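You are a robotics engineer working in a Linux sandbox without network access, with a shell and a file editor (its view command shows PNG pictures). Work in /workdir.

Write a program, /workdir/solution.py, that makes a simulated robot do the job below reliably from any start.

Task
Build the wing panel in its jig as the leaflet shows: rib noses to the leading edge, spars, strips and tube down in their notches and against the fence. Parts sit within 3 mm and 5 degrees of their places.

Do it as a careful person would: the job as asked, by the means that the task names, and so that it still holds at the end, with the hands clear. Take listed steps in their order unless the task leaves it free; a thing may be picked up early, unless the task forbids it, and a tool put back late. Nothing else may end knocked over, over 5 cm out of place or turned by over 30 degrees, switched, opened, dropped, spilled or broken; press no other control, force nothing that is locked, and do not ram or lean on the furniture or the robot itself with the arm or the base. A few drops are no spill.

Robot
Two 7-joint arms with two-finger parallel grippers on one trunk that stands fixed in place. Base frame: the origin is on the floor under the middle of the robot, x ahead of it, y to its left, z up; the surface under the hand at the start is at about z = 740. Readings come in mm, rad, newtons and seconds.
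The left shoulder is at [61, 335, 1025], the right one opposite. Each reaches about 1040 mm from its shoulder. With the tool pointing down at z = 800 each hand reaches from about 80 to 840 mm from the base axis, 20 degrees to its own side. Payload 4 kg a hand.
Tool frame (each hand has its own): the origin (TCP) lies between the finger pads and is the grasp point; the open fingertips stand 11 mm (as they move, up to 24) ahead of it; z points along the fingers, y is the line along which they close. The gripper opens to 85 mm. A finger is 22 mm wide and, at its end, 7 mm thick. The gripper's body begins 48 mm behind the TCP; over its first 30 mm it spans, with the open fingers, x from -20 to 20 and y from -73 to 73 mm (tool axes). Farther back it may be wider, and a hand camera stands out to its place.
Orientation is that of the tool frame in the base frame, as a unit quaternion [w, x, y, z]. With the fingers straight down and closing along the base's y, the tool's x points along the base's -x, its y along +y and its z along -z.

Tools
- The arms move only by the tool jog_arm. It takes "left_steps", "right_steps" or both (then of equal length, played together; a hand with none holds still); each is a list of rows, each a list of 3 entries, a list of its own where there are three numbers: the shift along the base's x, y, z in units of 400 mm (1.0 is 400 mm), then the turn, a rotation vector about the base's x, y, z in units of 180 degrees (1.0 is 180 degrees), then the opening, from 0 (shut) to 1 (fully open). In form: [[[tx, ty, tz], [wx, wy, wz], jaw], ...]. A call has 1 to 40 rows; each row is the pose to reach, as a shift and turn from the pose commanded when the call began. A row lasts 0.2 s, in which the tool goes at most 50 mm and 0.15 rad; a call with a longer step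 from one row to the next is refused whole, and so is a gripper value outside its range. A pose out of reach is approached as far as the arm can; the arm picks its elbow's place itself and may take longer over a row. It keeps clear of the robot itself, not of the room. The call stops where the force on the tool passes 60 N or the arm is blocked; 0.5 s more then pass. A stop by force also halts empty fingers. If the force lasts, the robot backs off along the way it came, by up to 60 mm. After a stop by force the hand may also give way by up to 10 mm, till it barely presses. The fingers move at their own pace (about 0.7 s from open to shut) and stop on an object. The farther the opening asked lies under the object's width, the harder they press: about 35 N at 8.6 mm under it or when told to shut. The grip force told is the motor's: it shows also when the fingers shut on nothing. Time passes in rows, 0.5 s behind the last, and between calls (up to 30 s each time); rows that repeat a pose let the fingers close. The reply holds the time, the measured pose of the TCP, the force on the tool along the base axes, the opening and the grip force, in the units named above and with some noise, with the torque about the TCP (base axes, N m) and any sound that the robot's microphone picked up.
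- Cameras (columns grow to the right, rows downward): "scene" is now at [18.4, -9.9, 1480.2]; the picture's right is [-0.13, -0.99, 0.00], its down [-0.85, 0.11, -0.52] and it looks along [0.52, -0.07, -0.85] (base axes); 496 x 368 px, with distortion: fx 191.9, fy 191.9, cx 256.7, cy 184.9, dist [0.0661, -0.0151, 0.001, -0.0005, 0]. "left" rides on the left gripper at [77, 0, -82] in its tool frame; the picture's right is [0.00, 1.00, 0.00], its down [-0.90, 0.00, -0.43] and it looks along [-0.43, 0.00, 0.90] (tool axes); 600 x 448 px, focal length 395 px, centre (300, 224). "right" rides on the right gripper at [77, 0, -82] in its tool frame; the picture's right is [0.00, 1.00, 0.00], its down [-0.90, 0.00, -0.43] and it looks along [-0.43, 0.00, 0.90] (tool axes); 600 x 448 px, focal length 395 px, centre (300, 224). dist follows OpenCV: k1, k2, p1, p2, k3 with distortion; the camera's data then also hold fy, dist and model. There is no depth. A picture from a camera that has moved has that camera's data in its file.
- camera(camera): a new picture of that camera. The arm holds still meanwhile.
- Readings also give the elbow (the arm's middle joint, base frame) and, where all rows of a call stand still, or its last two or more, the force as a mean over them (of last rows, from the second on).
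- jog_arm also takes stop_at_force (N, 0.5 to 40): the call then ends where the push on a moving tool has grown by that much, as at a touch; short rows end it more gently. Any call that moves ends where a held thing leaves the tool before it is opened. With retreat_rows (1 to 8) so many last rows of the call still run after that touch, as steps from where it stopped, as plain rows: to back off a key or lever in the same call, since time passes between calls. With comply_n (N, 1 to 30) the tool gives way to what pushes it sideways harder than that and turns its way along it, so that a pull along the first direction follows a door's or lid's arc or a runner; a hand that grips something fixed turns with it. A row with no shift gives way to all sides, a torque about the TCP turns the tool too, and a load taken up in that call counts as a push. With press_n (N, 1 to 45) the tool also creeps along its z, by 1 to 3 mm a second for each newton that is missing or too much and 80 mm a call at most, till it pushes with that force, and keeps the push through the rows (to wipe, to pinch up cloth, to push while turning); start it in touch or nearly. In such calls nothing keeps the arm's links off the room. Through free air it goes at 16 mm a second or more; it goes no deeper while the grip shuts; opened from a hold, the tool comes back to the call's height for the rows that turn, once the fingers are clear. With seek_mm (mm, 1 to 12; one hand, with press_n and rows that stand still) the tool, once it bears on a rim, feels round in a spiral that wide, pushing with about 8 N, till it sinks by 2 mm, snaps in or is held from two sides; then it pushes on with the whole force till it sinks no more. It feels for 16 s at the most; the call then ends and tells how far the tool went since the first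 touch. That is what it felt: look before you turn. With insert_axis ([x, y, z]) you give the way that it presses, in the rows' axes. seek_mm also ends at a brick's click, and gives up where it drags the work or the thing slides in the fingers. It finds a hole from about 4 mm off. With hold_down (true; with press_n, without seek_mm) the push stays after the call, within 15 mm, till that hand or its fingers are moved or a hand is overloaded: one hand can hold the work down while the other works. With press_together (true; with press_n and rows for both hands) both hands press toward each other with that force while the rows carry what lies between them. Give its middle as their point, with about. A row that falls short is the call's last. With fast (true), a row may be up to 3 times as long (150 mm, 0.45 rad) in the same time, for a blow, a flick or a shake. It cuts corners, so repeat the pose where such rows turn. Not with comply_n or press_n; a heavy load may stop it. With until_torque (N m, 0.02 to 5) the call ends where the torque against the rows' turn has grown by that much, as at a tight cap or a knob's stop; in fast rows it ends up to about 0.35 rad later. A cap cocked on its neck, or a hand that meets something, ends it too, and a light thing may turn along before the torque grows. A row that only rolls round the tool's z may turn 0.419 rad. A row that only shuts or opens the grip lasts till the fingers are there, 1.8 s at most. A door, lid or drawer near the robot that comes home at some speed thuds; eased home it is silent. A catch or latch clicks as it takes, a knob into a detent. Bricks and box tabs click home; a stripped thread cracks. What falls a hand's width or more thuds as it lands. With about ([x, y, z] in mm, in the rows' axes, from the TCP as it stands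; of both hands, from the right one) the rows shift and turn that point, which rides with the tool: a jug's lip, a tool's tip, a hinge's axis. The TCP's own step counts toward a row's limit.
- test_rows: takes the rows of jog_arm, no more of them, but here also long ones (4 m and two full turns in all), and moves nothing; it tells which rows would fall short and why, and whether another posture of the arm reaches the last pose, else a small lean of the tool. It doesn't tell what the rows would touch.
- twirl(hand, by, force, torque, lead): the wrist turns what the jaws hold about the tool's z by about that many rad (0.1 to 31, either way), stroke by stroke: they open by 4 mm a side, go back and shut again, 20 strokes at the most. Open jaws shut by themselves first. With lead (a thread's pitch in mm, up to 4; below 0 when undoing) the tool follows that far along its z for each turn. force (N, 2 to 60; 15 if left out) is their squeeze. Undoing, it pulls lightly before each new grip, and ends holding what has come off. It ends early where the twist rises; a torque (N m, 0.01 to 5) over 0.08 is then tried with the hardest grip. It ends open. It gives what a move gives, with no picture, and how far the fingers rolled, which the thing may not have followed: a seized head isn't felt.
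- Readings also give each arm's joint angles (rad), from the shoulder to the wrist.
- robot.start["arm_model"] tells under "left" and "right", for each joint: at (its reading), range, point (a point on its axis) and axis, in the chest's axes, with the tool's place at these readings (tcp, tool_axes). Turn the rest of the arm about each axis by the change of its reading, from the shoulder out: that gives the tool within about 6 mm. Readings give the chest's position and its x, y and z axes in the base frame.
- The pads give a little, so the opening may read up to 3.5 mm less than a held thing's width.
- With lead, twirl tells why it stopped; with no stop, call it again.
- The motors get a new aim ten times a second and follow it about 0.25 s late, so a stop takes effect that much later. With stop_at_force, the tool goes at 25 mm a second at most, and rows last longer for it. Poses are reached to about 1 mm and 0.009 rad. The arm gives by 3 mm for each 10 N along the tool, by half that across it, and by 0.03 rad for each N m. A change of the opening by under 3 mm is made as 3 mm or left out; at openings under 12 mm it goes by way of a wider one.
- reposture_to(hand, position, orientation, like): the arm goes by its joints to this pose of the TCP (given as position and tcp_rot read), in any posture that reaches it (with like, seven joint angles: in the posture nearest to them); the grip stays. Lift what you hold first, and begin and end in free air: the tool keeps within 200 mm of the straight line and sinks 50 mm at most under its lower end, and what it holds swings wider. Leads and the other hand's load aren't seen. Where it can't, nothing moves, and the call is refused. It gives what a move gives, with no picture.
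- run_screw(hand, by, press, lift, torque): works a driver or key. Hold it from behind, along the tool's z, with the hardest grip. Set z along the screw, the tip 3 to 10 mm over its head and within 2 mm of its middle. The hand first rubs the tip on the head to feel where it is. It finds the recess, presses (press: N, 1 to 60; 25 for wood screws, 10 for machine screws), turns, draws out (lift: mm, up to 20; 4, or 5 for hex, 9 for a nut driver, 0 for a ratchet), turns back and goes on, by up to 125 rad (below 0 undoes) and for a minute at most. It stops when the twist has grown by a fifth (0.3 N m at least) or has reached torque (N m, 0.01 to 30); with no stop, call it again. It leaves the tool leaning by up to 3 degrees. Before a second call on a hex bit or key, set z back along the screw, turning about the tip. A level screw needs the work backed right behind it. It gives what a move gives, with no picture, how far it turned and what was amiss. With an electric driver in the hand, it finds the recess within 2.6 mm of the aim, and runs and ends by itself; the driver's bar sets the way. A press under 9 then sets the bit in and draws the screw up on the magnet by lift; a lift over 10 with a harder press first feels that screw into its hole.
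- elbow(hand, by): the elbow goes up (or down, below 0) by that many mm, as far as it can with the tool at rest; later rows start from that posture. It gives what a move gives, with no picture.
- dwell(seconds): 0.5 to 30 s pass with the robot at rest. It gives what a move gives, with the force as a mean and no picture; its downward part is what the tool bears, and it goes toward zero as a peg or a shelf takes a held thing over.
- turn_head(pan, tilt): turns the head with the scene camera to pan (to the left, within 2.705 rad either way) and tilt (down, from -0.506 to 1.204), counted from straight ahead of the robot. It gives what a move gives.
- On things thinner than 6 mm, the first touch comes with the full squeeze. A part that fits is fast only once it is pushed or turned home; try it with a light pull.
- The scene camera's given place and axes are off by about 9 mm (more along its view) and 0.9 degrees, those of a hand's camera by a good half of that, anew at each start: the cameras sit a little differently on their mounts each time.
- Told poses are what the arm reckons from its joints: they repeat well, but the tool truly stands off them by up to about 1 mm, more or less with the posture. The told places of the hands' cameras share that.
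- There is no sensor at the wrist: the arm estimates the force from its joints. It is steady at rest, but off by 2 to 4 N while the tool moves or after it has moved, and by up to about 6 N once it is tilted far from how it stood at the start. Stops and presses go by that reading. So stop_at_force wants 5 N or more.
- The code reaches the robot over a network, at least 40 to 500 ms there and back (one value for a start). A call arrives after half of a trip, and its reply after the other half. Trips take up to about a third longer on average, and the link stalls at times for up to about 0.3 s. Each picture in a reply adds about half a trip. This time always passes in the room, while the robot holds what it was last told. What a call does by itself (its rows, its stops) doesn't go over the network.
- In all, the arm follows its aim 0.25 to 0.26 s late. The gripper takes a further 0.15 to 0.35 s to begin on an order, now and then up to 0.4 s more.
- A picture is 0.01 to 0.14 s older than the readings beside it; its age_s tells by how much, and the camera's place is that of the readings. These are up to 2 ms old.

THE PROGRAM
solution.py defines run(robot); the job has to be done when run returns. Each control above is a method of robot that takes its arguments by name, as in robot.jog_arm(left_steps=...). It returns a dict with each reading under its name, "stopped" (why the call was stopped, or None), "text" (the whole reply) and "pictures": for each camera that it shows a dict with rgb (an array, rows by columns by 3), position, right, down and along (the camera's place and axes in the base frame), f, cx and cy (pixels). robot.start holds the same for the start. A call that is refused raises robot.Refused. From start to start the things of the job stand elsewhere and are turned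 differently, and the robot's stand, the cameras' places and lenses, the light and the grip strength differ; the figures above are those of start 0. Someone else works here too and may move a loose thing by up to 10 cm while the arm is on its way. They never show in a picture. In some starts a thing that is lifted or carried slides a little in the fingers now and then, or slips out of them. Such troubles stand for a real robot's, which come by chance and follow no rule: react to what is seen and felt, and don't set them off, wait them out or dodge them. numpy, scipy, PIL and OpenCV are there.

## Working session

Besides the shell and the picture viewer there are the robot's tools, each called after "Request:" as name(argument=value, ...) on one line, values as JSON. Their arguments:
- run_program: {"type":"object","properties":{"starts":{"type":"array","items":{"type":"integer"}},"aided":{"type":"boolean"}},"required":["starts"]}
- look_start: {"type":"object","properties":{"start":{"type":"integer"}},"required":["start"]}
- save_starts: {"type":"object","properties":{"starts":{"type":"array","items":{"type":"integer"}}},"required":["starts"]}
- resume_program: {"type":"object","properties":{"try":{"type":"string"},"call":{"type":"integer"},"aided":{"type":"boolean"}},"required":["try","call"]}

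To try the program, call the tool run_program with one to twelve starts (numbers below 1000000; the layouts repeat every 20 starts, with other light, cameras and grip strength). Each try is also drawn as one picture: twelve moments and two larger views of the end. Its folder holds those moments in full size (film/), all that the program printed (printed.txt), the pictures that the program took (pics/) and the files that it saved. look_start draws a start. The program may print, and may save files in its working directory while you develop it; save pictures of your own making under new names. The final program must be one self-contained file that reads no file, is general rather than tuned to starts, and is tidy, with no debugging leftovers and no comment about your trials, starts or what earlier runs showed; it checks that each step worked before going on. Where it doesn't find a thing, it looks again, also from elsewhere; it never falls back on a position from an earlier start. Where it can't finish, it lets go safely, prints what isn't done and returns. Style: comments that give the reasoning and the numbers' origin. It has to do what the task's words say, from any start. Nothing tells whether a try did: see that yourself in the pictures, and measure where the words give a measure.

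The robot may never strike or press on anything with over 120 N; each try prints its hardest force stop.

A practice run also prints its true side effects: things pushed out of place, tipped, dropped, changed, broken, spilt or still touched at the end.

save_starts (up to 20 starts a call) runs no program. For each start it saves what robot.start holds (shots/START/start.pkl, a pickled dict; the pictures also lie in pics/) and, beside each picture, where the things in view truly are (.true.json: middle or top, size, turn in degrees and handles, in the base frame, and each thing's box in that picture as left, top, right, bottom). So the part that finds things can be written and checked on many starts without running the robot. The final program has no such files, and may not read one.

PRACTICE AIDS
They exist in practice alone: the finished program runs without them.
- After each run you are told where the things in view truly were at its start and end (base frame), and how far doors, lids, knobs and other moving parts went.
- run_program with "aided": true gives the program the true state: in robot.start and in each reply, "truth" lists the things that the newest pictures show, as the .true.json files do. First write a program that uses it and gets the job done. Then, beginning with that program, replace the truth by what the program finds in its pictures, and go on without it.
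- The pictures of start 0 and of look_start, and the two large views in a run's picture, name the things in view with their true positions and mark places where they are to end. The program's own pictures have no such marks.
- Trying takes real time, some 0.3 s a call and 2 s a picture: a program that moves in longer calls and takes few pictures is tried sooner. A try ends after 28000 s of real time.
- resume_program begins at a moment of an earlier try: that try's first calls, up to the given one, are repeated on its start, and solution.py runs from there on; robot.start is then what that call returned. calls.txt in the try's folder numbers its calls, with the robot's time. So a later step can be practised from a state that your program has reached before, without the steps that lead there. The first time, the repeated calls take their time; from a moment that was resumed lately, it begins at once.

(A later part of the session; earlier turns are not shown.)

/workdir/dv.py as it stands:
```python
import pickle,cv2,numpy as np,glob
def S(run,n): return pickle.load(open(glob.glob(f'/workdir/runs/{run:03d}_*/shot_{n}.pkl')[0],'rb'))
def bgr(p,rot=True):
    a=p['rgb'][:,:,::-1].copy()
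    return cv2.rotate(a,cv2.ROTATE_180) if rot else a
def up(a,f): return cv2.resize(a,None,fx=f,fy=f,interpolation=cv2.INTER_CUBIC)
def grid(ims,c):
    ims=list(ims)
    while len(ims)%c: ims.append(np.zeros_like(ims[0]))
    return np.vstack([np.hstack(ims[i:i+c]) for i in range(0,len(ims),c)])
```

View /workdir/v/a.png

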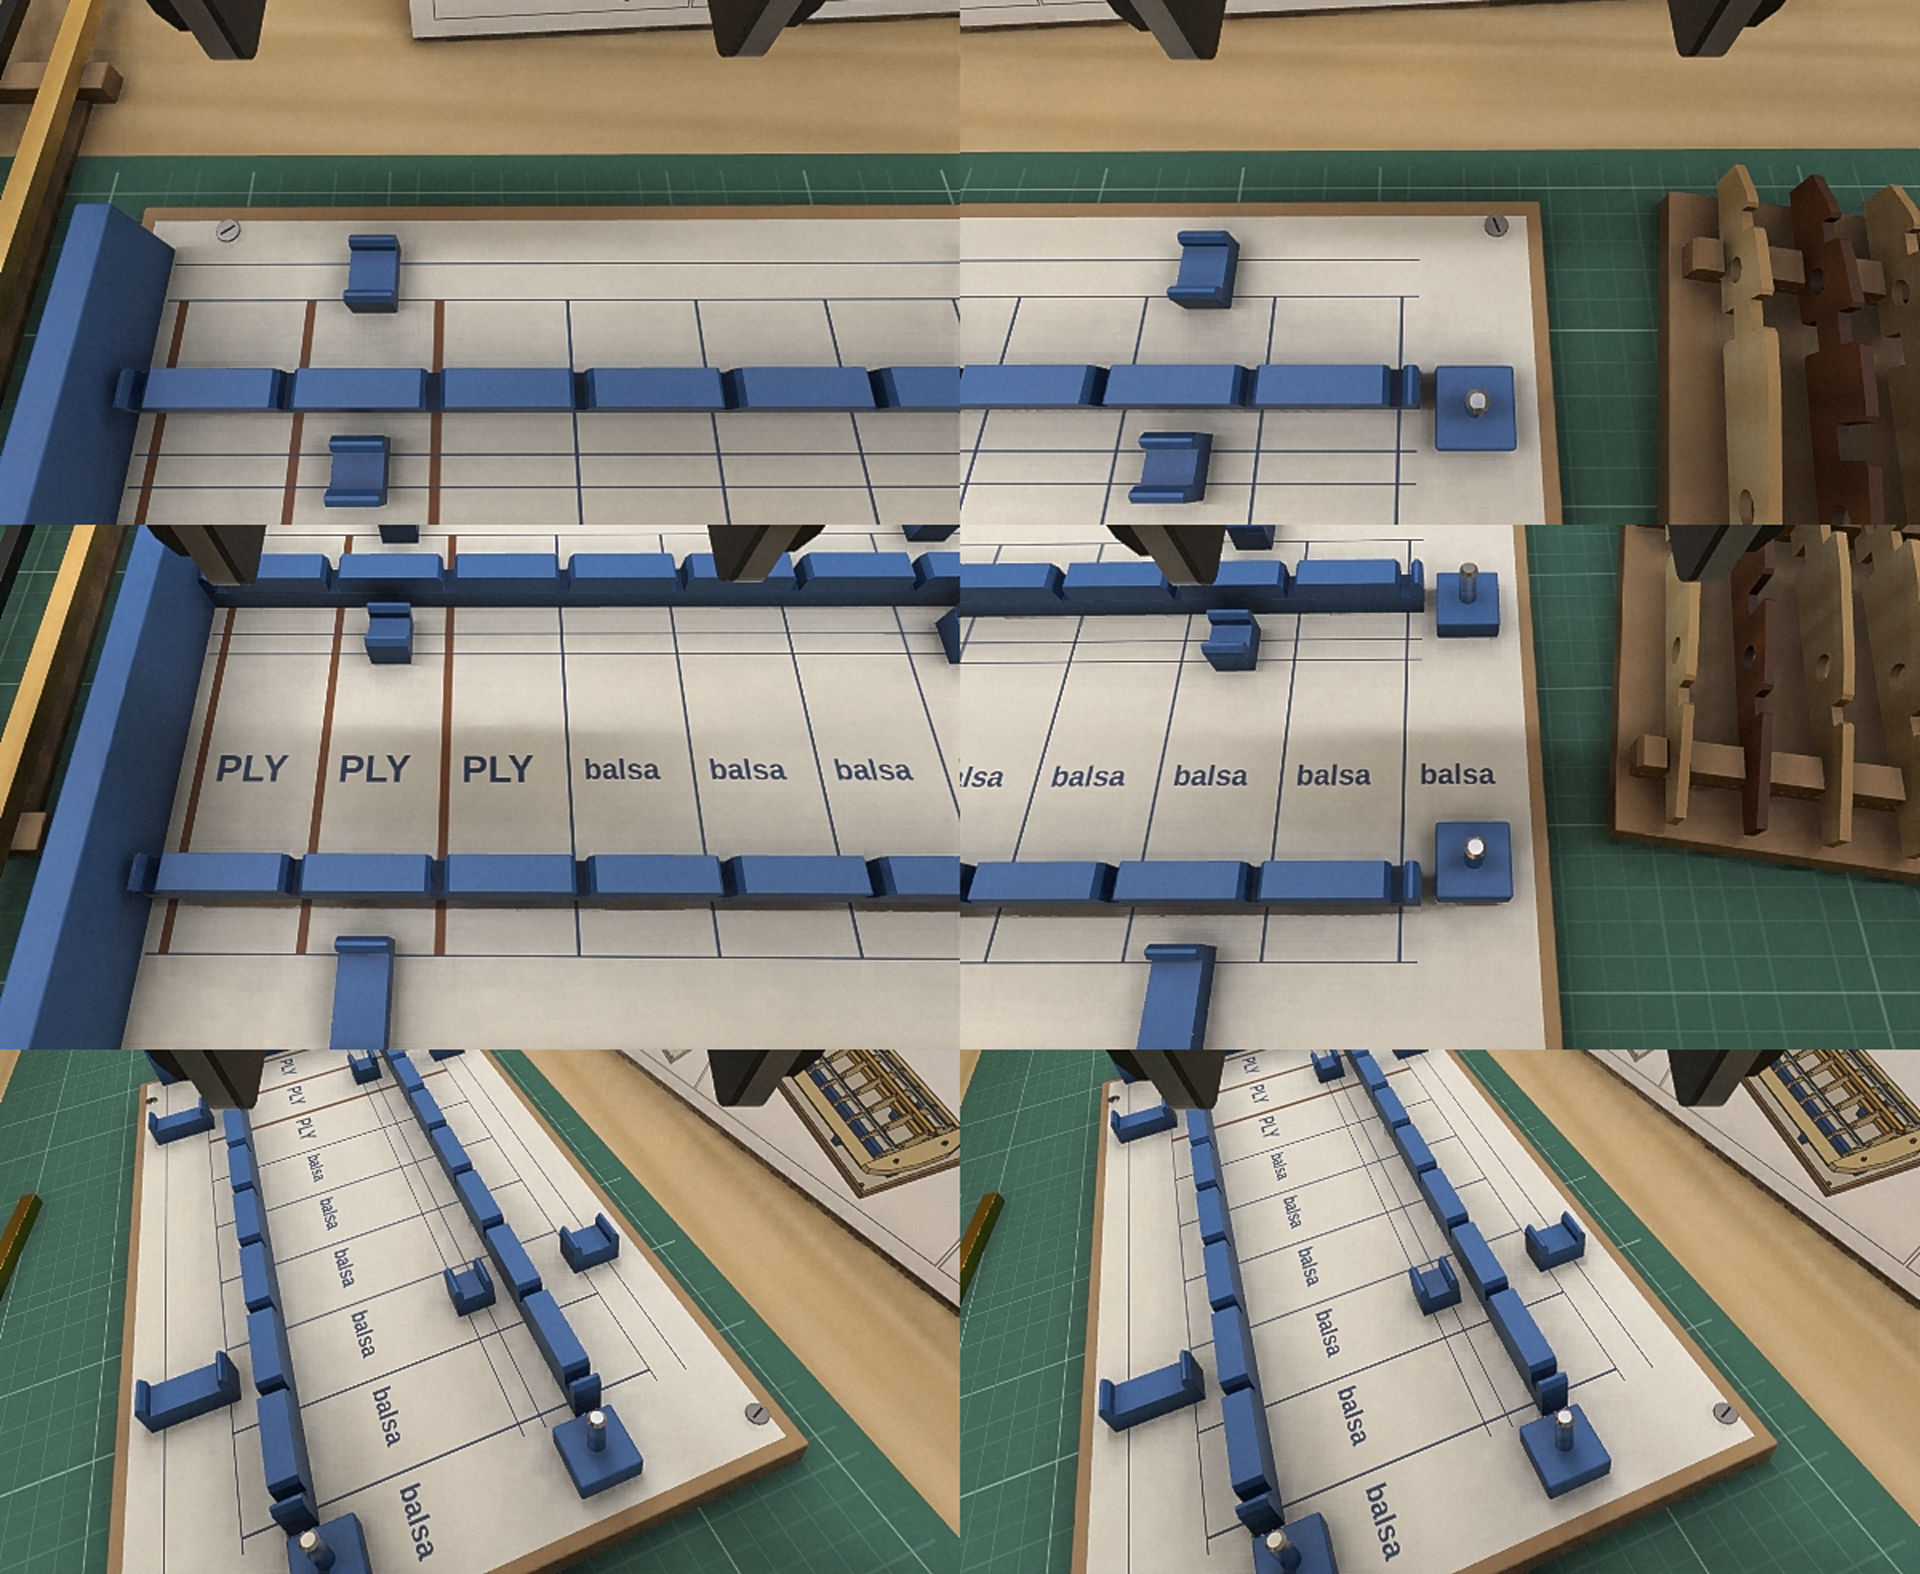

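View /workdir/v/b.png

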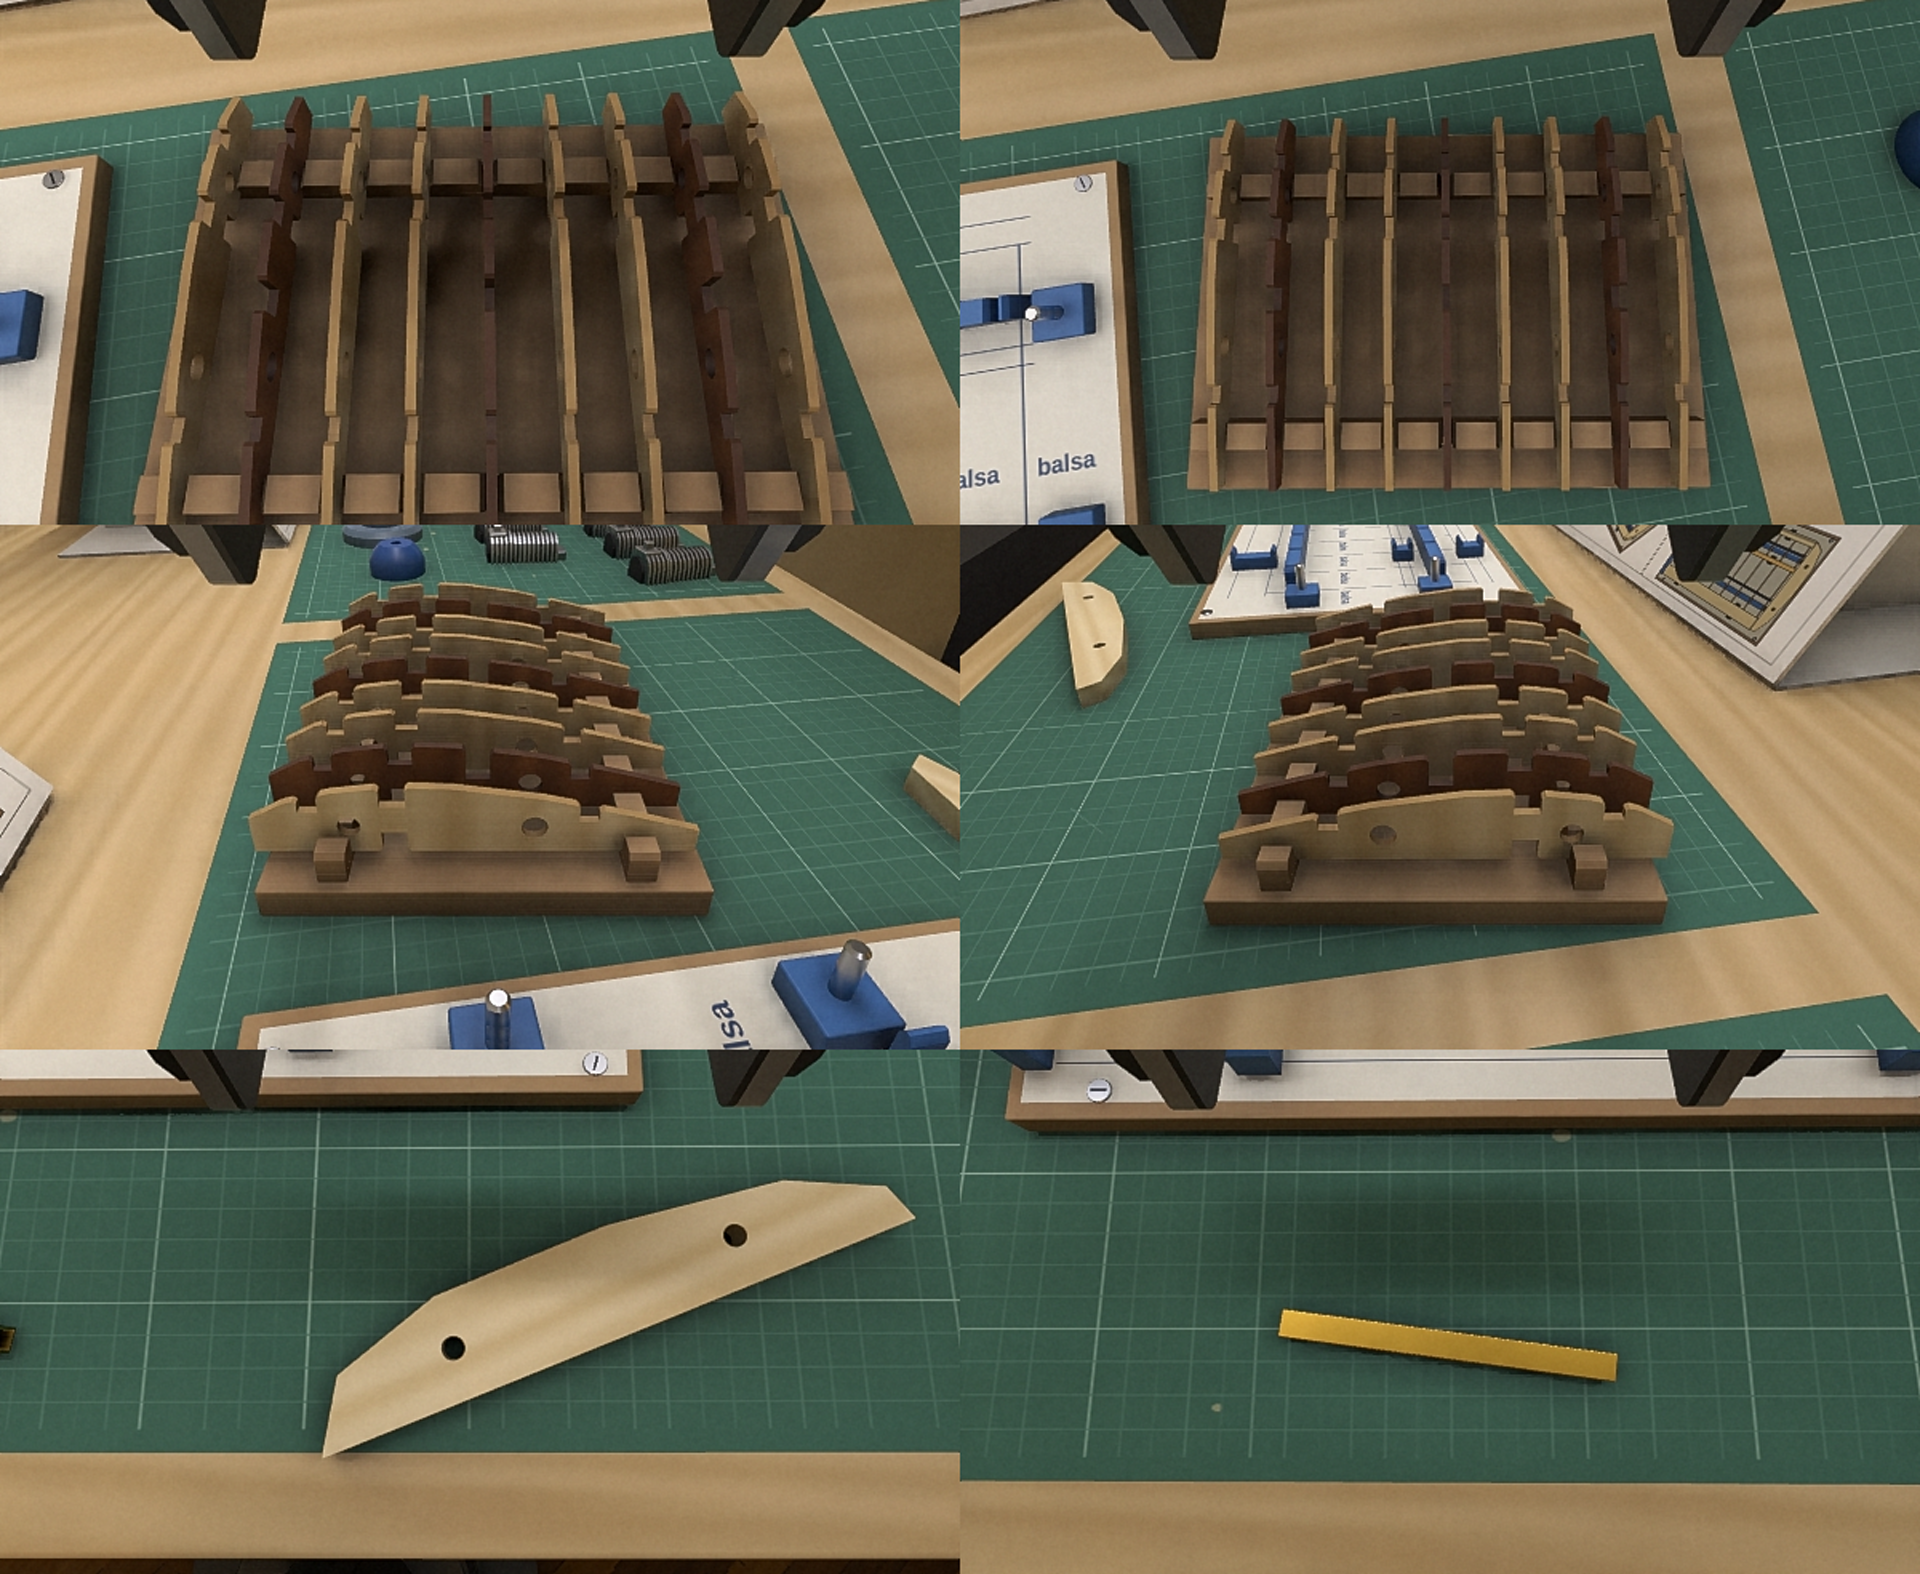

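View /workdir/v/c.png

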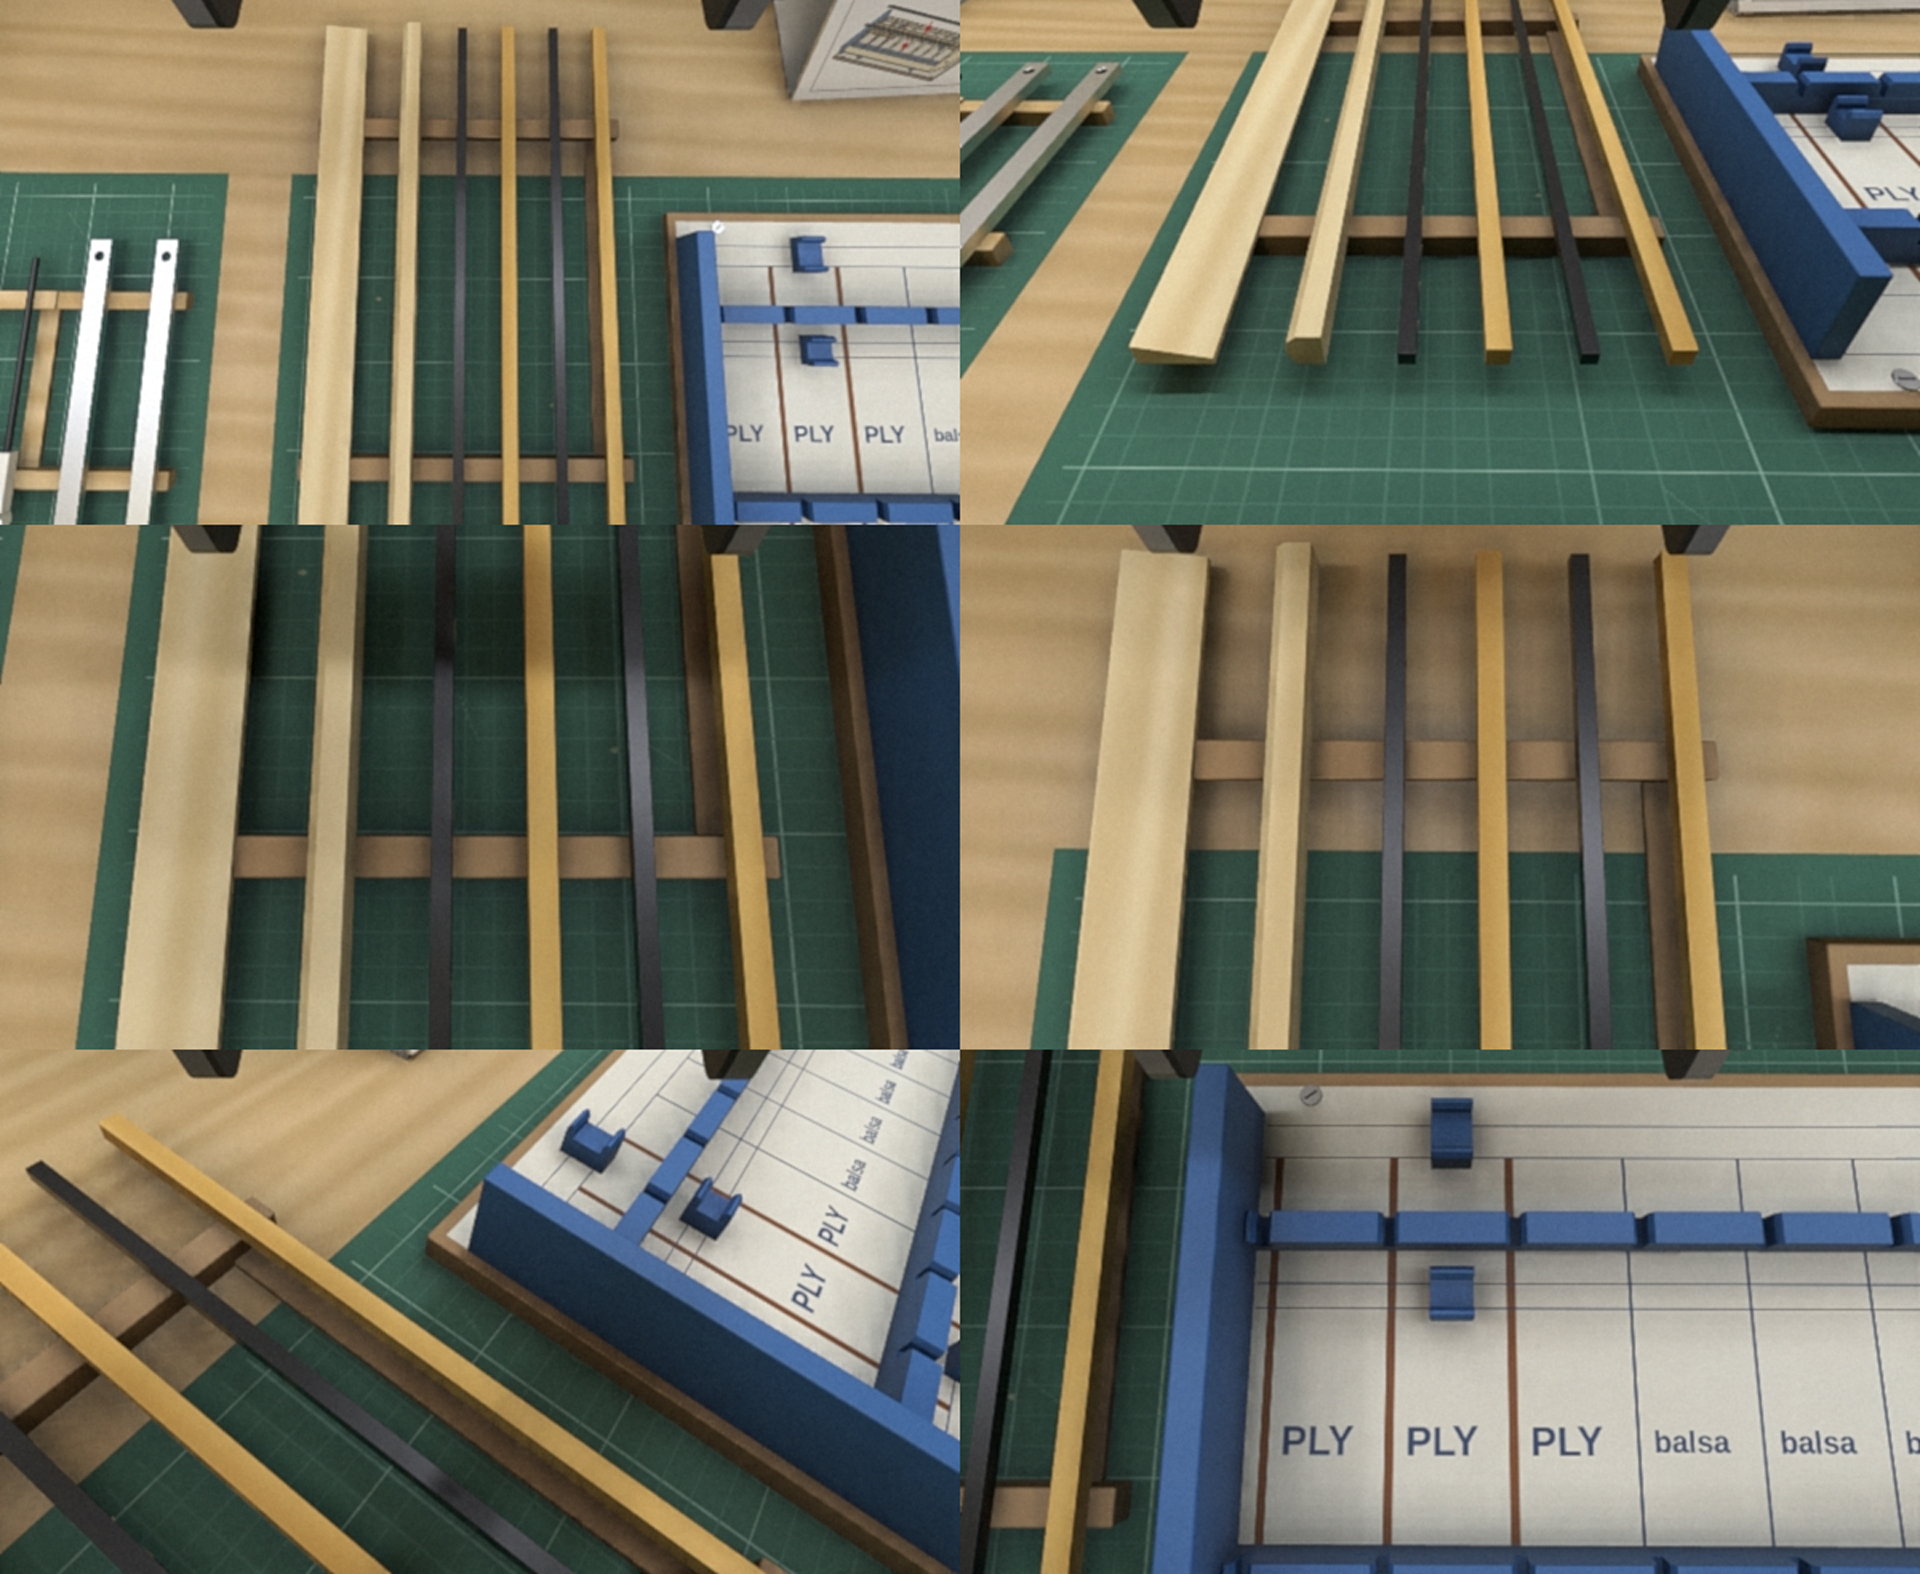

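```bash
cd /workdir; cat > ba0.py <<'EOF'
from dv import *
from scipy.spatial.transform import Rotation as Rot
from scipy.optimize import least_squares
names=[f'jig_{x}_{y}' for x in (470,580) for y in (-180,-60,60)]+['jig_top','jig_end','jig_mid','rack_top','rack_top2','rack_side1','rack_side2','tip','tube']
P=[S(4,n) for n in names]
def cam(p,d):
    R=np.array([p['right'],p['down'],p['along']]).T
    return np.array(p['position'])+R@d[:3],R@Rot.from_rotvec(d[3:6]).as_matrix()
def ortho(p,d,z,x0=230,x1=720,y0=-480,y1=220,s=2.5):
    c,R=cam(p,d)
    X,Y=np.meshgrid(np.arange(x1,x0,-1/s),np.arange(y1,y0,-1/s),indexing='ij')
    q=(np.stack([X,Y,np.full_like(X,z)],-1)-c)@R
    u=(p['f']*q[...,0]/q[...,2]+p['cx']).astype(np.float32);v=(p['f']*q[...,1]/q[...,2]+p['cy']).astype(np.float32)
    u[q[...,2]<10]=-9
    return cv2.remap(p['rgb'],u,v,cv2.INTER_CUBIC),u,v,X,Y
if __name__=='__main__':
    sift=cv2.SIFT_create(contrastThreshold=0.02);F=[]
    for p in P:
        o,u,v,X,Y=ortho(p,np.zeros(6),750)
        m=((u>5)&(u<595)&(v>5)&(v<285)).astype(np.uint8)
        k,de=sift.detectAndCompute(cv2.cvtColor(o,cv2.COLOR_RGB2GRAY),m)
        pt=np.array([a.pt for a in k],np.float32)
        g=lambda A:cv2.remap(A.astype(np.float32),pt[:,:1],pt[:,1:],cv2.INTER_LINEAR)[:,0]
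        F.append((np.c_[g(u),g(v)],np.c_[g(X),g(Y)],de))
    M=[]
    for i in range(len(P)):
        for j in range(i):
            D=np.linalg.norm(F[i][1][:,None]-F[j][1][None],axis=2)
            E=np.sqrt(np.maximum(0,(F[i][2]**2).sum(1)[:,None]+(F[j][2]**2).sum(1)[None]-2*F[i][2]@F[j][2].T))
            E[D>14]=999
            for a in range(len(E)):
                o=np.argsort(E[a])[:2]
                if E[a,o[0]]<170 and E[a,o[0]]<.7*E[a,o[1]]: M.append((i,j,*F[i][0][a],*F[j][0][o[0]]))
    M=np.array(M);print(len(M));I=M[:,0].astype(int);J=M[:,1].astype(int)
    def rays(d,I,uv):
        C=[cam(p,d) for p in P];c=np.array([a[0] for a in C])[I];R=np.array([a[1] for a in C])[I]
        r=np.einsum('nij,nj->ni',R,np.c_[(uv-[300,224])/P[0]['f'],np.ones(len(I))]);return c,r/np.linalg.norm(r,axis=1)[:,None]
    def res(d,full=False):
        c1,r1=rays(d,I,M[:,2:4]);c2,r2=rays(d,J,M[:,4:6]);n=np.cross(r1,r2);nn=np.linalg.norm(n,axis=1)
        if full:
            t=(np.cross(c2-c1,r2)*n).sum(1)/nn**2;return c1+t[:,None]*r1,nn
        return ((c2-c1)*n).sum(1)/nn
    s=least_squares(res,np.zeros(6),loss='cauchy',f_scale=.4,x_scale=[1,1,1,.005,.005,.005])
    print(s.x,np.degrees(s.x[3:]),np.median(abs(s.fun)))
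    X,nn=res(s.x,True);ok=(abs(s.fun)<.6)&(nn>.3)
    h=np.histogram(X[ok,2],np.arange(734,790,1));print([(int(b),int(a)) for a,b in zip(*h) if a>2])
    np.save('d4.npy',s.x)
EOF
python3 ba0.py
```

```text
4798
[ 4.50616978e-01  2.31179501e+00 -4.68701518e+00  2.17652848e-03
  8.14162758e-03  5.52136795e-03] [0.1247059  0.4664809  0.31635108] 0.4901444184902457
[(736, 3), (737, 13), (738, 10), (739, 10), (740, 31), (741, 51), (742, 34), (743, 6), (744, 7), (745, 6), (746, 5), (747, 3), (748, 7), (749, 8), (750, 4), (751, 32), (752, 506), (753, 672), (754, 71), (755, 8), (756, 8), (757, 4), (758, 3), (759, 6), (760, 5), (762, 5), (764, 7), (766, 3), (767, 7), (768, 8), (770, 8), (771, 19), (772, 5)]
```

```bash
cd /workdir; cat > o1.py <<'EOF'
from ba0 import *
d=np.load('d4.npy')
p=P[names.index('jig_top')]
s=4
o,u,v,X,Y=ortho(p,d,753,400,640,-250,200,s)
o=o[:,:,::-1].copy()
for y in range(-240,200,20):
    c=int((200-y)*s);cv2.line(o,(c,0),(c,12),(0,0,255),1);cv2.putText(o,str(y),(c-14,26),0,.45,(0,0,255),1)
for x in range(400,640,10):
    r=int((640-x)*s);cv2.line(o,(0,r),(12,r),(0,0,255),1);cv2.putText(o,str(x),(14,r+4),0,.45,(0,0,255),1)
cv2.imwrite('v/a.png',o)
EOF
python3 o1.py
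```

```text
(no output)
```

View /workdir/v/a.png

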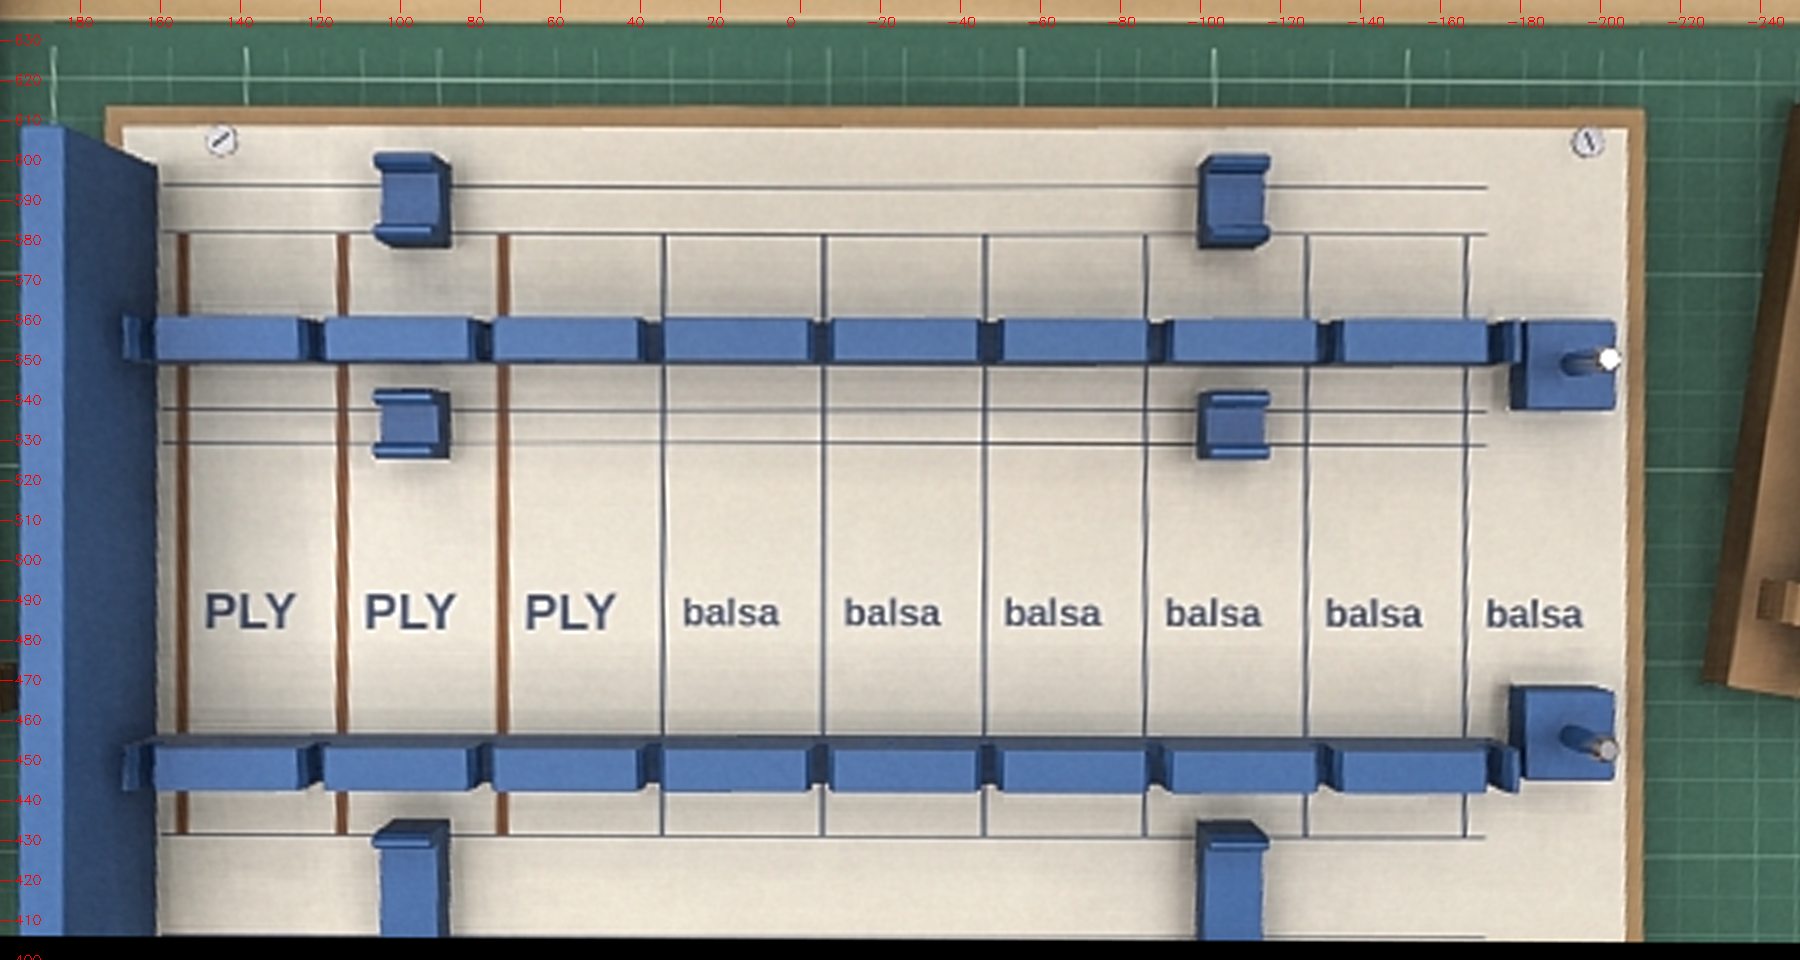

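```bash
cd /workdir; cat > lib0.py <<'EOF'
import numpy as np, cv2, pickle
from scipy.spatial.transform import Rotation as Rot
DOWN=np.array([[-1,0,0],[0,1,0],[0,0,-1.]])
def Rz(d): return Rot.from_euler('z',d,degrees=True).as_matrix()
def Ry(d): return Rot.from_euler('y',d,degrees=True).as_matrix()
def Rx(d): return Rot.from_euler('x',d,degrees=True).as_matrix()
CAMP=np.array([77,0,-82.])
def ori(yaw,pitch=0): return Rz(yaw)@Ry(-pitch)@DOWN
class B:
    def __init__(s,robot):
        s.r=robot; s.last=robot.start; s.jaw={'left':1.,'right':1.}; s.n=0
        s.cmd={h:(s.pose(h)[0],0.,0.) for h in ('left','right')}
        s.R={h:s.pose(h)[1] for h in ('left','right')}
    def pose(s,h):
        q=s.last[h+'_tcp_rot']
        return np.array(s.last[h+'_position'],float),Rot.from_quat([q[1],q[2],q[3],q[0]]).as_matrix()
    def err(s,h,tag=''):
        p1,R1=s.pose(h);p,y,t=s.cmd[h]
        print(tag,h,np.round(p,1),y,t,'err',np.round(p1-p,1),np.round(np.degrees(Rot.from_matrix(R1@ori(y,t).T).as_rotvec()),2),s.last['stopped'],s.last['time'],'F',s.last[h+'_contact_force'],'w',s.last[h+'_width'],'j7',s.last[h+'_joint angles'][6])
    def move(s,h,p=None,yaw=None,pitch=None,jaw=None,step=40,hold=0,**kw):
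        p0,y0,t0=s.cmd[h]
        p=p0 if p is None else np.array(p,float); yaw=y0 if yaw is None else yaw; pitch=t0 if pitch is None else pitch
        if jaw is not None: s.jaw[h]=jaw
        n=int(max(1,np.ceil(np.linalg.norm(p-p0)/step),np.ceil(np.hypot(yaw-y0,pitch-t0)/7.5)))
        rows=[[list((p-p0)*k/n/400),list(Rot.from_matrix(ori(y0+(yaw-y0)*k/n,t0+(pitch-t0)*k/n)@s.R[h].T).as_rotvec()/np.pi),s.jaw[h]] for k in range(1,n+1)]
        rows+=[rows[-1]]*hold
        s.last=s.r.jog_arm(**{h+'_steps':rows},**kw)
        s.cmd[h]=(p,yaw,pitch); s.R[h]=ori(yaw,pitch)
        s.err(h,'move')
        return s.last
    def dwell(s,h,t):
        s.last=s.r.dwell(seconds=t); s.err(h,'dwell')
    def shot(s,h,name=None):
        r=s.r.camera(camera=h); p=dict(r['pictures'][h]); s.last=r
        p['tool']=s.pose(h); p['width']=r[h+'_width']; p['truth']=r.get('truth')
        pickle.dump(p,open(f'shot_{name or s.n}.pkl','wb')); s.n+=1
        return p
    def look(b,h,target,dist,yaw,pitch,name,row=-.2):
        R=ori(yaw,pitch)
        d=np.array([-0.43,0,0.9])+row*np.array([-.9,0,-.43]); d/=np.linalg.norm(d)
        tcp=np.array(target)-dist*(R@d)-R@CAMP
        p0=b.cmd[h][0]
        if p0[2]<880: b.move(h,[*p0[:2],880])
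        b.move(h,[tcp[0],tcp[1],max(tcp[2],880)],yaw,pitch)
        b.move(h,tcp,hold=5); b.shot(h,name)
EOF
cat lib0.py > solution.py; cat >> solution.py <<'EOF'
def run(robot):
    b=B(robot)
    b.move('left',[400,400,1050],90)
    h='right'
    b.move(h,[500,-100,900],-180)
    for t in (.5,.5,.5,1,2): b.dwell(h,t)
    b.move(h,[500,-100,830])
    for t in (.5,.5,.5,1,2): b.dwell(h,t)
    b.move(h,[500.4,-100,830]); b.dwell(h,.5); b.dwell(h,1)
    b.move(h,[500.4,-100.3,830],-180.2); b.dwell(h,.5); b.dwell(h,1)
    for j in (1,.6,.35,.2,.1,0):
        b.move(h,jaw=j,hold=4); b.shot(h,f'f{j}'); print(b.last['right_gripper_force'])
    b.move(h,jaw=1,hold=4)
    b.look(h,[452,-90,762],150,0,25,'comb1')
    b.look(h,[556,-90,762],150,-180,20,'comb2')
    b.look(h,[452,125,762],170,0,20,'comb3')
    b.look(h,[530,-180,762],160,-90,15,'peg1')
    b.look(h,[540,-106,762],150,-270,25,'sad1')
    b.look(h,[440,-106,762],150,-270,25,'sad2')
    b.look(h,[516,-440,770],170,-279,35,'ribside')
    b.look(h,[530,-350,770],170,-189,0,'ribtop')
    b.look(h,[320,-160,745],190,-180,0,'tip2')
    b.look(h,[320,-160,745],190,-250,30,'tip3')
    b.move('right',[400,-350,1000],-180,0)
    h='left'
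    b.look(h,[520,130,765],170,90,25,'fence1')
    b.look(h,[520,100,765],200,180,0,'fence2')
    b.look(h,[730,350,757],130,180,25,'ends')
    b.look(h,[566,290,755],380,180,-14,'sticks')
EOF
```

```text
(no output)
```

Request:
run_program(starts=[0], aided=true)

```text
start 0: the program crashed; ended at 33 s after 21 calls; force stops 0; side effects: none; picture: runs/005_start0/film.png
truly, at the start (base frame, mm): plywood rib middle [519.0, -417.0, 769.0], turned -99.0 degrees; plywood rib middle [540.0, -281.0, 769.0], turned -99.0 degrees; plywood rib middle [529.0, -349.0, 769.0], turned -99.0 degrees; balsa rib middle [543.0, -258.0, 769.0], turned -99.0 degrees; balsa rib middle [536.0, -304.0, 769.0], turned -99.0 degrees; balsa rib middle [533.0, -326.0, 769.0], turned -99.0 degrees; balsa rib middle [526.0, -372.0, 769.0], turned -99.0 degrees; balsa rib middle [523.0, -394.0, 769.0], turned -99.0 degrees; balsa rib middle [516.0, -440.0, 769.0], turned -99.0 degrees; trailing edge middle [565.0, 375.0, 756.0], turned 0.0 degrees; leading edge middle [566.0, 333.0, 759.0], turned 0.0 degrees; carbon strip middle [566.0, 301.0, 755.0], turned 0.0 degrees; spruce spar middle [566.0, 272.0, 756.0], turned 0.0 degrees; carbon strip middle [566.0, 243.0, 755.0], turned 0.0 degrees; spruce spar middle [566.0, 214.0, 756.0], turned 0.0 degrees; brass joiner tube middle [318.0, 36.0, 744.0], turned 83.0 degrees
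truly, at the end (base frame, mm): plywood rib middle [519.0, -417.0, 769.0], turned -99.0 degrees; plywood rib middle [540.0, -281.0, 769.0], turned -99.0 degrees; plywood rib middle [529.0, -349.0, 769.0], turned -99.0 degrees; balsa rib middle [543.0, -258.0, 769.0], turned -99.0 degrees; balsa rib middle [536.0, -304.0, 769.0], turned -99.0 degrees; balsa rib middle [533.0, -326.0, 769.0], turned -99.0 degrees; balsa rib middle [526.0, -372.0, 769.0], turned -99.0 degrees; balsa rib middle [523.0, -394.0, 769.0], turned -99.0 degrees; balsa rib middle [516.0, -440.0, 769.0], turned -99.0 degrees; trailing edge middle [565.0, 375.0, 756.0], turned 0.0 degrees; leading edge middle [566.0, 333.0, 759.0], turned 0.0 degrees; carbon strip middle [566.0, 301.0, 755.0], turned 0.0 degrees; spruce spar middle [566.0, 272.0, 756.0], turned 0.0 degrees; carbon strip middle [566.0, 243.0, 755.0], turned 0.0 degrees; spruce spar middle [566.0, 214.0, 756.0], turned 0.0 degrees; brass joiner tube middle [318.0, 36.0, 744.0], turned 83.0 degrees
674
dwell right [ 500. -100.  900.] -180 0.0 err [-0.1 -0.3  0.2] [-0.11 -0.   -0.  ] None 15.9 F [0.0, -0.2, 0.6] w 85.1 j7 -0.674
move right [ 500. -100.  830.] -180 0.0 err [-0.3  0.3 -0.5] [-0.23  0.11  0.11] None 16.9 F [-1.7, 1.1, 1.2] w 85.1 j7 -0.703
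dwell right [ 500. -100.  830.] -180 0.0 err [-0.2 -0.2  0. ] [-0.11 -0.11 -0.  ] None 17.9 F [-2.4, 0.7, 1.1] w 85.1 j7 -0.703
dwell right [ 500. -100.  830.] -180 0.0 err [-0.2 -0.2 -0.1] [-0.11 -0.   -0.  ] None 19.0 F [-2.4, 0.8, 1.1] w 85.1 j7 -0.703
dwell right [ 500. -100.  830.] -180 0.0 err [-0.2 -0.2 -0.1] [-0.11 -0.   -0.  ] None 20.0 F [-2.5, 0.8, 1.1] w 85.1 j7 -0.703
dwell right [ 500. -100.  830.] -180 0.0 err [-0.2 -0.2 -0.1] [-0.11 -0.   -0.  ] None 21.6 F [-2.5, 0.7, 1.0] w 85.1 j7 -0.703
dwell right [ 500. -100.  830.] -180 0.0 err [-0.2 -0.2 -0.1] [-0.11 -0.   -0.  ] None 24.1 F [-2.4, 0.7, 1.1] w 85.1 j7 -0.703
move right [ 500.4 -100.   830. ] -180 0.0 err [-0.6 -0.2 -0.1] [-0.11 -0.   -0.  ] None 24.9 F [-2.3, 0.8, 1.1] w 85.1 j7 -0.703
dwell right [ 500.4 -100.   830. ] -180 0.0 err [-0.6 -0.2 -0.1] [-0.11 -0.   -0.  ] None 25.9 F [-2.4, 0.7, 1.1] w 85.1 j7 -0.703
dwell right [ 500.4 -100.   830. ] -180 0.0 err [-0.6 -0.2 -0.1] [-0.11 -0.   -0.  ] None 27.5 F [-2.3, 0.7, 1.1] w 85.1 j7 -0.703
move right [ 500.4 -100.3  830. ] -180.2 0.0 err [-0.6  0.1 -0.1] [-0.11  0.    0.2 ] None 28.3 F [-2.4, 0.7, 1.1] w 85.1 j7 -0.703
dwell right [ 500.4 -100.3  830. ] -180.2 0.0 err [-0.6  0.1 -0.1] [-0.11  0.    0.2 ] None 29.3 F [-2.4, 0.8, 1.1] w 85.1 j7 -0.703
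dwell right [ 500.4 -100.3  830. ] -180.2 0.0 err [-0.6  0.1 -0.1] [-0.11  0.    0.2 ] None 30.9 F [-2.3, 0.8, 1.1] w 85.1 j7 -0.703
move right [ 500.4 -100.3  830. ] -180.2 0.0 err [-0.6  0.1 -0.1] [-0.11  0.    0.2 ] None 32.4 F [-2.4, 0.7, 1.1] w 85.1 j7 -0.703
Traceback (most recent call last):
  File "solution.py", line 57, in run
    b.move(h,jaw=j,hold=4); b.shot(h,f'f{j}'); print(b.last['right_gripper_force'])
                            ~~~~~~^^^^^^^^^^^
  File "solution.py", line 35, in shot
    p['tool']=s.pose(h); p['width']=r[h+'_width']; p['truth']=r.get('truth')
              ~~~~~~^^^
  File "solution.py", line 15, in pose
    q=s.last[h+'_tcp_rot']
      ~~~~~~^^^^^^^^^^^^^^
KeyError: 'right_tcp_rot'
```

```bash
cd /workdir; head -32 runs/005*/printed.txt | cut -c1-170; grep -v None runs/005*/printed.txt | tail -5
```

```text
move left [ 400.  400. 1050.] 90 0.0 err [-0.8  0.  -0.5] [-0.24 -0.24  0.32] None 3.1 F [-0.8, -1.3, 1.1] w 85.1 j7 1.78
move right [ 500. -100.  900.] -180 0.0 err [ 0.3 -0.1  0.6] [-0.11 -0.11 -0.  ] None 8.6 F [-0.4, 0.0, 0.2] w 85.1 j7 -0.674
dwell right [ 500. -100.  900.] -180 0.0 err [-0.2 -0.3  0.2] [-0.11 -0.   -0.  ] None 9.7 F [0.0, -0.3, 0.6] w 85.1 j7 -0.674
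dwell right [ 500. -100.  900.] -180 0.0 err [-0.1 -0.3  0.2] [-0.11 -0.   -0.  ] None 10.8 F [-0.1, -0.3, 0.5] w 85.1 j7 -0.674
dwell right [ 500. -100.  900.] -180 0.0 err [-0.1 -0.3  0.2] [-0.11 -0.   -0.  ] None 11.8 F [0.0, -0.3, 0.6] w 85.1 j7 -0.674
dwell right [ 500. -100.  900.] -180 0.0 err [-0.1 -0.3  0.2] [-0.11 -0.   -0.  ] None 13.4 F [0.0, -0.3, 0.5] w 85.1 j7 -0.674
dwell right [ 500. -100.  900.] -180 0.0 err [-0.1 -0.3  0.2] [-0.11 -0.   -0.  ] None 15.9 F [0.0, -0.2, 0.6] w 85.1 j7 -0.674
move right [ 500. -100.  830.] -180 0.0 err [-0.3  0.3 -0.5] [-0.23  0.11  0.11] None 16.9 F [-1.7, 1.1, 1.2] w 85.1 j7 -0.703
dwell right [ 500. -100.  830.] -180 0.0 err [-0.2 -0.2  0. ] [-0.11 -0.11 -0.  ] None 17.9 F [-2.4, 0.7, 1.1] w 85.1 j7 -0.703
dwell right [ 500. -100.  830.] -180 0.0 err [-0.2 -0.2 -0.1] [-0.11 -0.   -0.  ] None 19.0 F [-2.4, 0.8, 1.1] w 85.1 j7 -0.703
dwell right [ 500. -100.  830.] -180 0.0 err [-0.2 -0.2 -0.1] [-0.11 -0.   -0.  ] None 20.0 F [-2.5, 0.8, 1.1] w 85.1 j7 -0.703
dwell right [ 500. -100.  830.] -180 0.0 err [-0.2 -0.2 -0.1] [-0.11 -0.   -0.  ] None 21.6 F [-2.5, 0.7, 1.0] w 85.1 j7 -0.703
dwell right [ 500. -100.  830.] -180 0.0 err [-0.2 -0.2 -0.1] [-0.11 -0.   -0.  ] None 24.1 F [-2.4, 0.7, 1.1] w 85.1 j7 -0.703
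move right [ 500.4 -100.   830. ] -180 0.0 err [-0.6 -0.2 -0.1] [-0.11 -0.   -0.  ] None 24.9 F [-2.3, 0.8, 1.1] w 85.1 j7 -0.703
dwell right [ 500.4 -100.   830. ] -180 0.0 err [-0.6 -0.2 -0.1] [-0.11 -0.   -0.  ] None 25.9 F [-2.4, 0.7, 1.1] w 85.1 j7 -0.703
dwell right [ 500.4 -100.   830. ] -180 0.0 err [-0.6 -0.2 -0.1] [-0.11 -0.   -0.  ] None 27.5 F [-2.3, 0.7, 1.1] w 85.1 j7 -0.703
move right [ 500.4 -100.3  830. ] -180.2 0.0 err [-0.6  0.1 -0.1] [-0.11  0.    0.2 ] None 28.3 F [-2.4, 0.7, 1.1] w 85.1 j7 -0.703
dwell right [ 500.4 -100.3  830. ] -180.2 0.0 err [-0.6  0.1 -0.1] [-0.11  0.    0.2 ] None 29.3 F [-2.4, 0.8, 1.1] w 85.1 j7 -0.703
dwell right [ 500.4 -100.3  830. ] -180.2 0.0 err [-0.6  0.1 -0.1] [-0.11  0.    0.2 ] None 30.9 F [-2.3, 0.8, 1.1] w 85.1 j7 -0.703
move right [ 500.4 -100.3  830. ] -180.2 0.0 err [-0.6  0.1 -0.1] [-0.11  0.    0.2 ] None 32.4 F [-2.4, 0.7, 1.1] w 85.1 j7 -0.703
Traceback (most recent call last):
  File "solution.py", line 57, in run
    b.move(h,jaw=j,hold=4); b.shot(h,f'f{j}'); print(b.last['right_gripper_force'])
                            ~~~~~~^^^^^^^^^^^
  File "solution.py", line 35, in shot
    p['tool']=s.pose(h); p['width']=r[h+'_width']; p['truth']=r.get('truth')
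              ~~~~~~^^^
  File "solution.py", line 15, in pose
  File "solution.py", line 15, in pose
    q=s.last[h+'_tcp_rot']
      ~~~~~~^^^^^^^^^^^^^^
KeyError: 'right_tcp_rot'
```

```bash
cd /workdir; sed -i "s/p=dict(r\['pictures'\]\[h\]); s.last=r/p=dict(r['pictures'][h])/; s/p\['width'\]=r\[h+'_width'\]/p['width']=s.last[h+'_width']/" lib0.py
python3 - <<'EOF'
s=open('/workdir/solution.py').read()
body=s[s.index('def run'):]
a=body.index("    for t in (.5,.5,.5,1,2)"); b=body.index("    for j in")
body=body[:a]+'''    b.move(h,[500,-100,830],hold=5)
    for k in range(1,6): b.move(h,[500+.4*k,-100,830],hold=4)
    for k in range(1,6): b.move(h,[502,-100,830],-180+.2*k,hold=4)
    for k in range(1,4): b.move(h,[502,-100+1*k,830],hold=4)
    for k in range(1,6):
        b.move(h,[502,-97+.3*k,835]);b.move(h,[502,-97+.3*k,830],hold=4)
    for k in range(1,6):
        b.move(h,[502,-97,830-2*k],step=.5)
    b.move(h,[500,-100,850],-180,hold=5)
'''+body[b:]
open('/workdir/solution.py','w').write(open('/workdir/lib0.py').read()+body)
EOF
```

```text
(no output)
```

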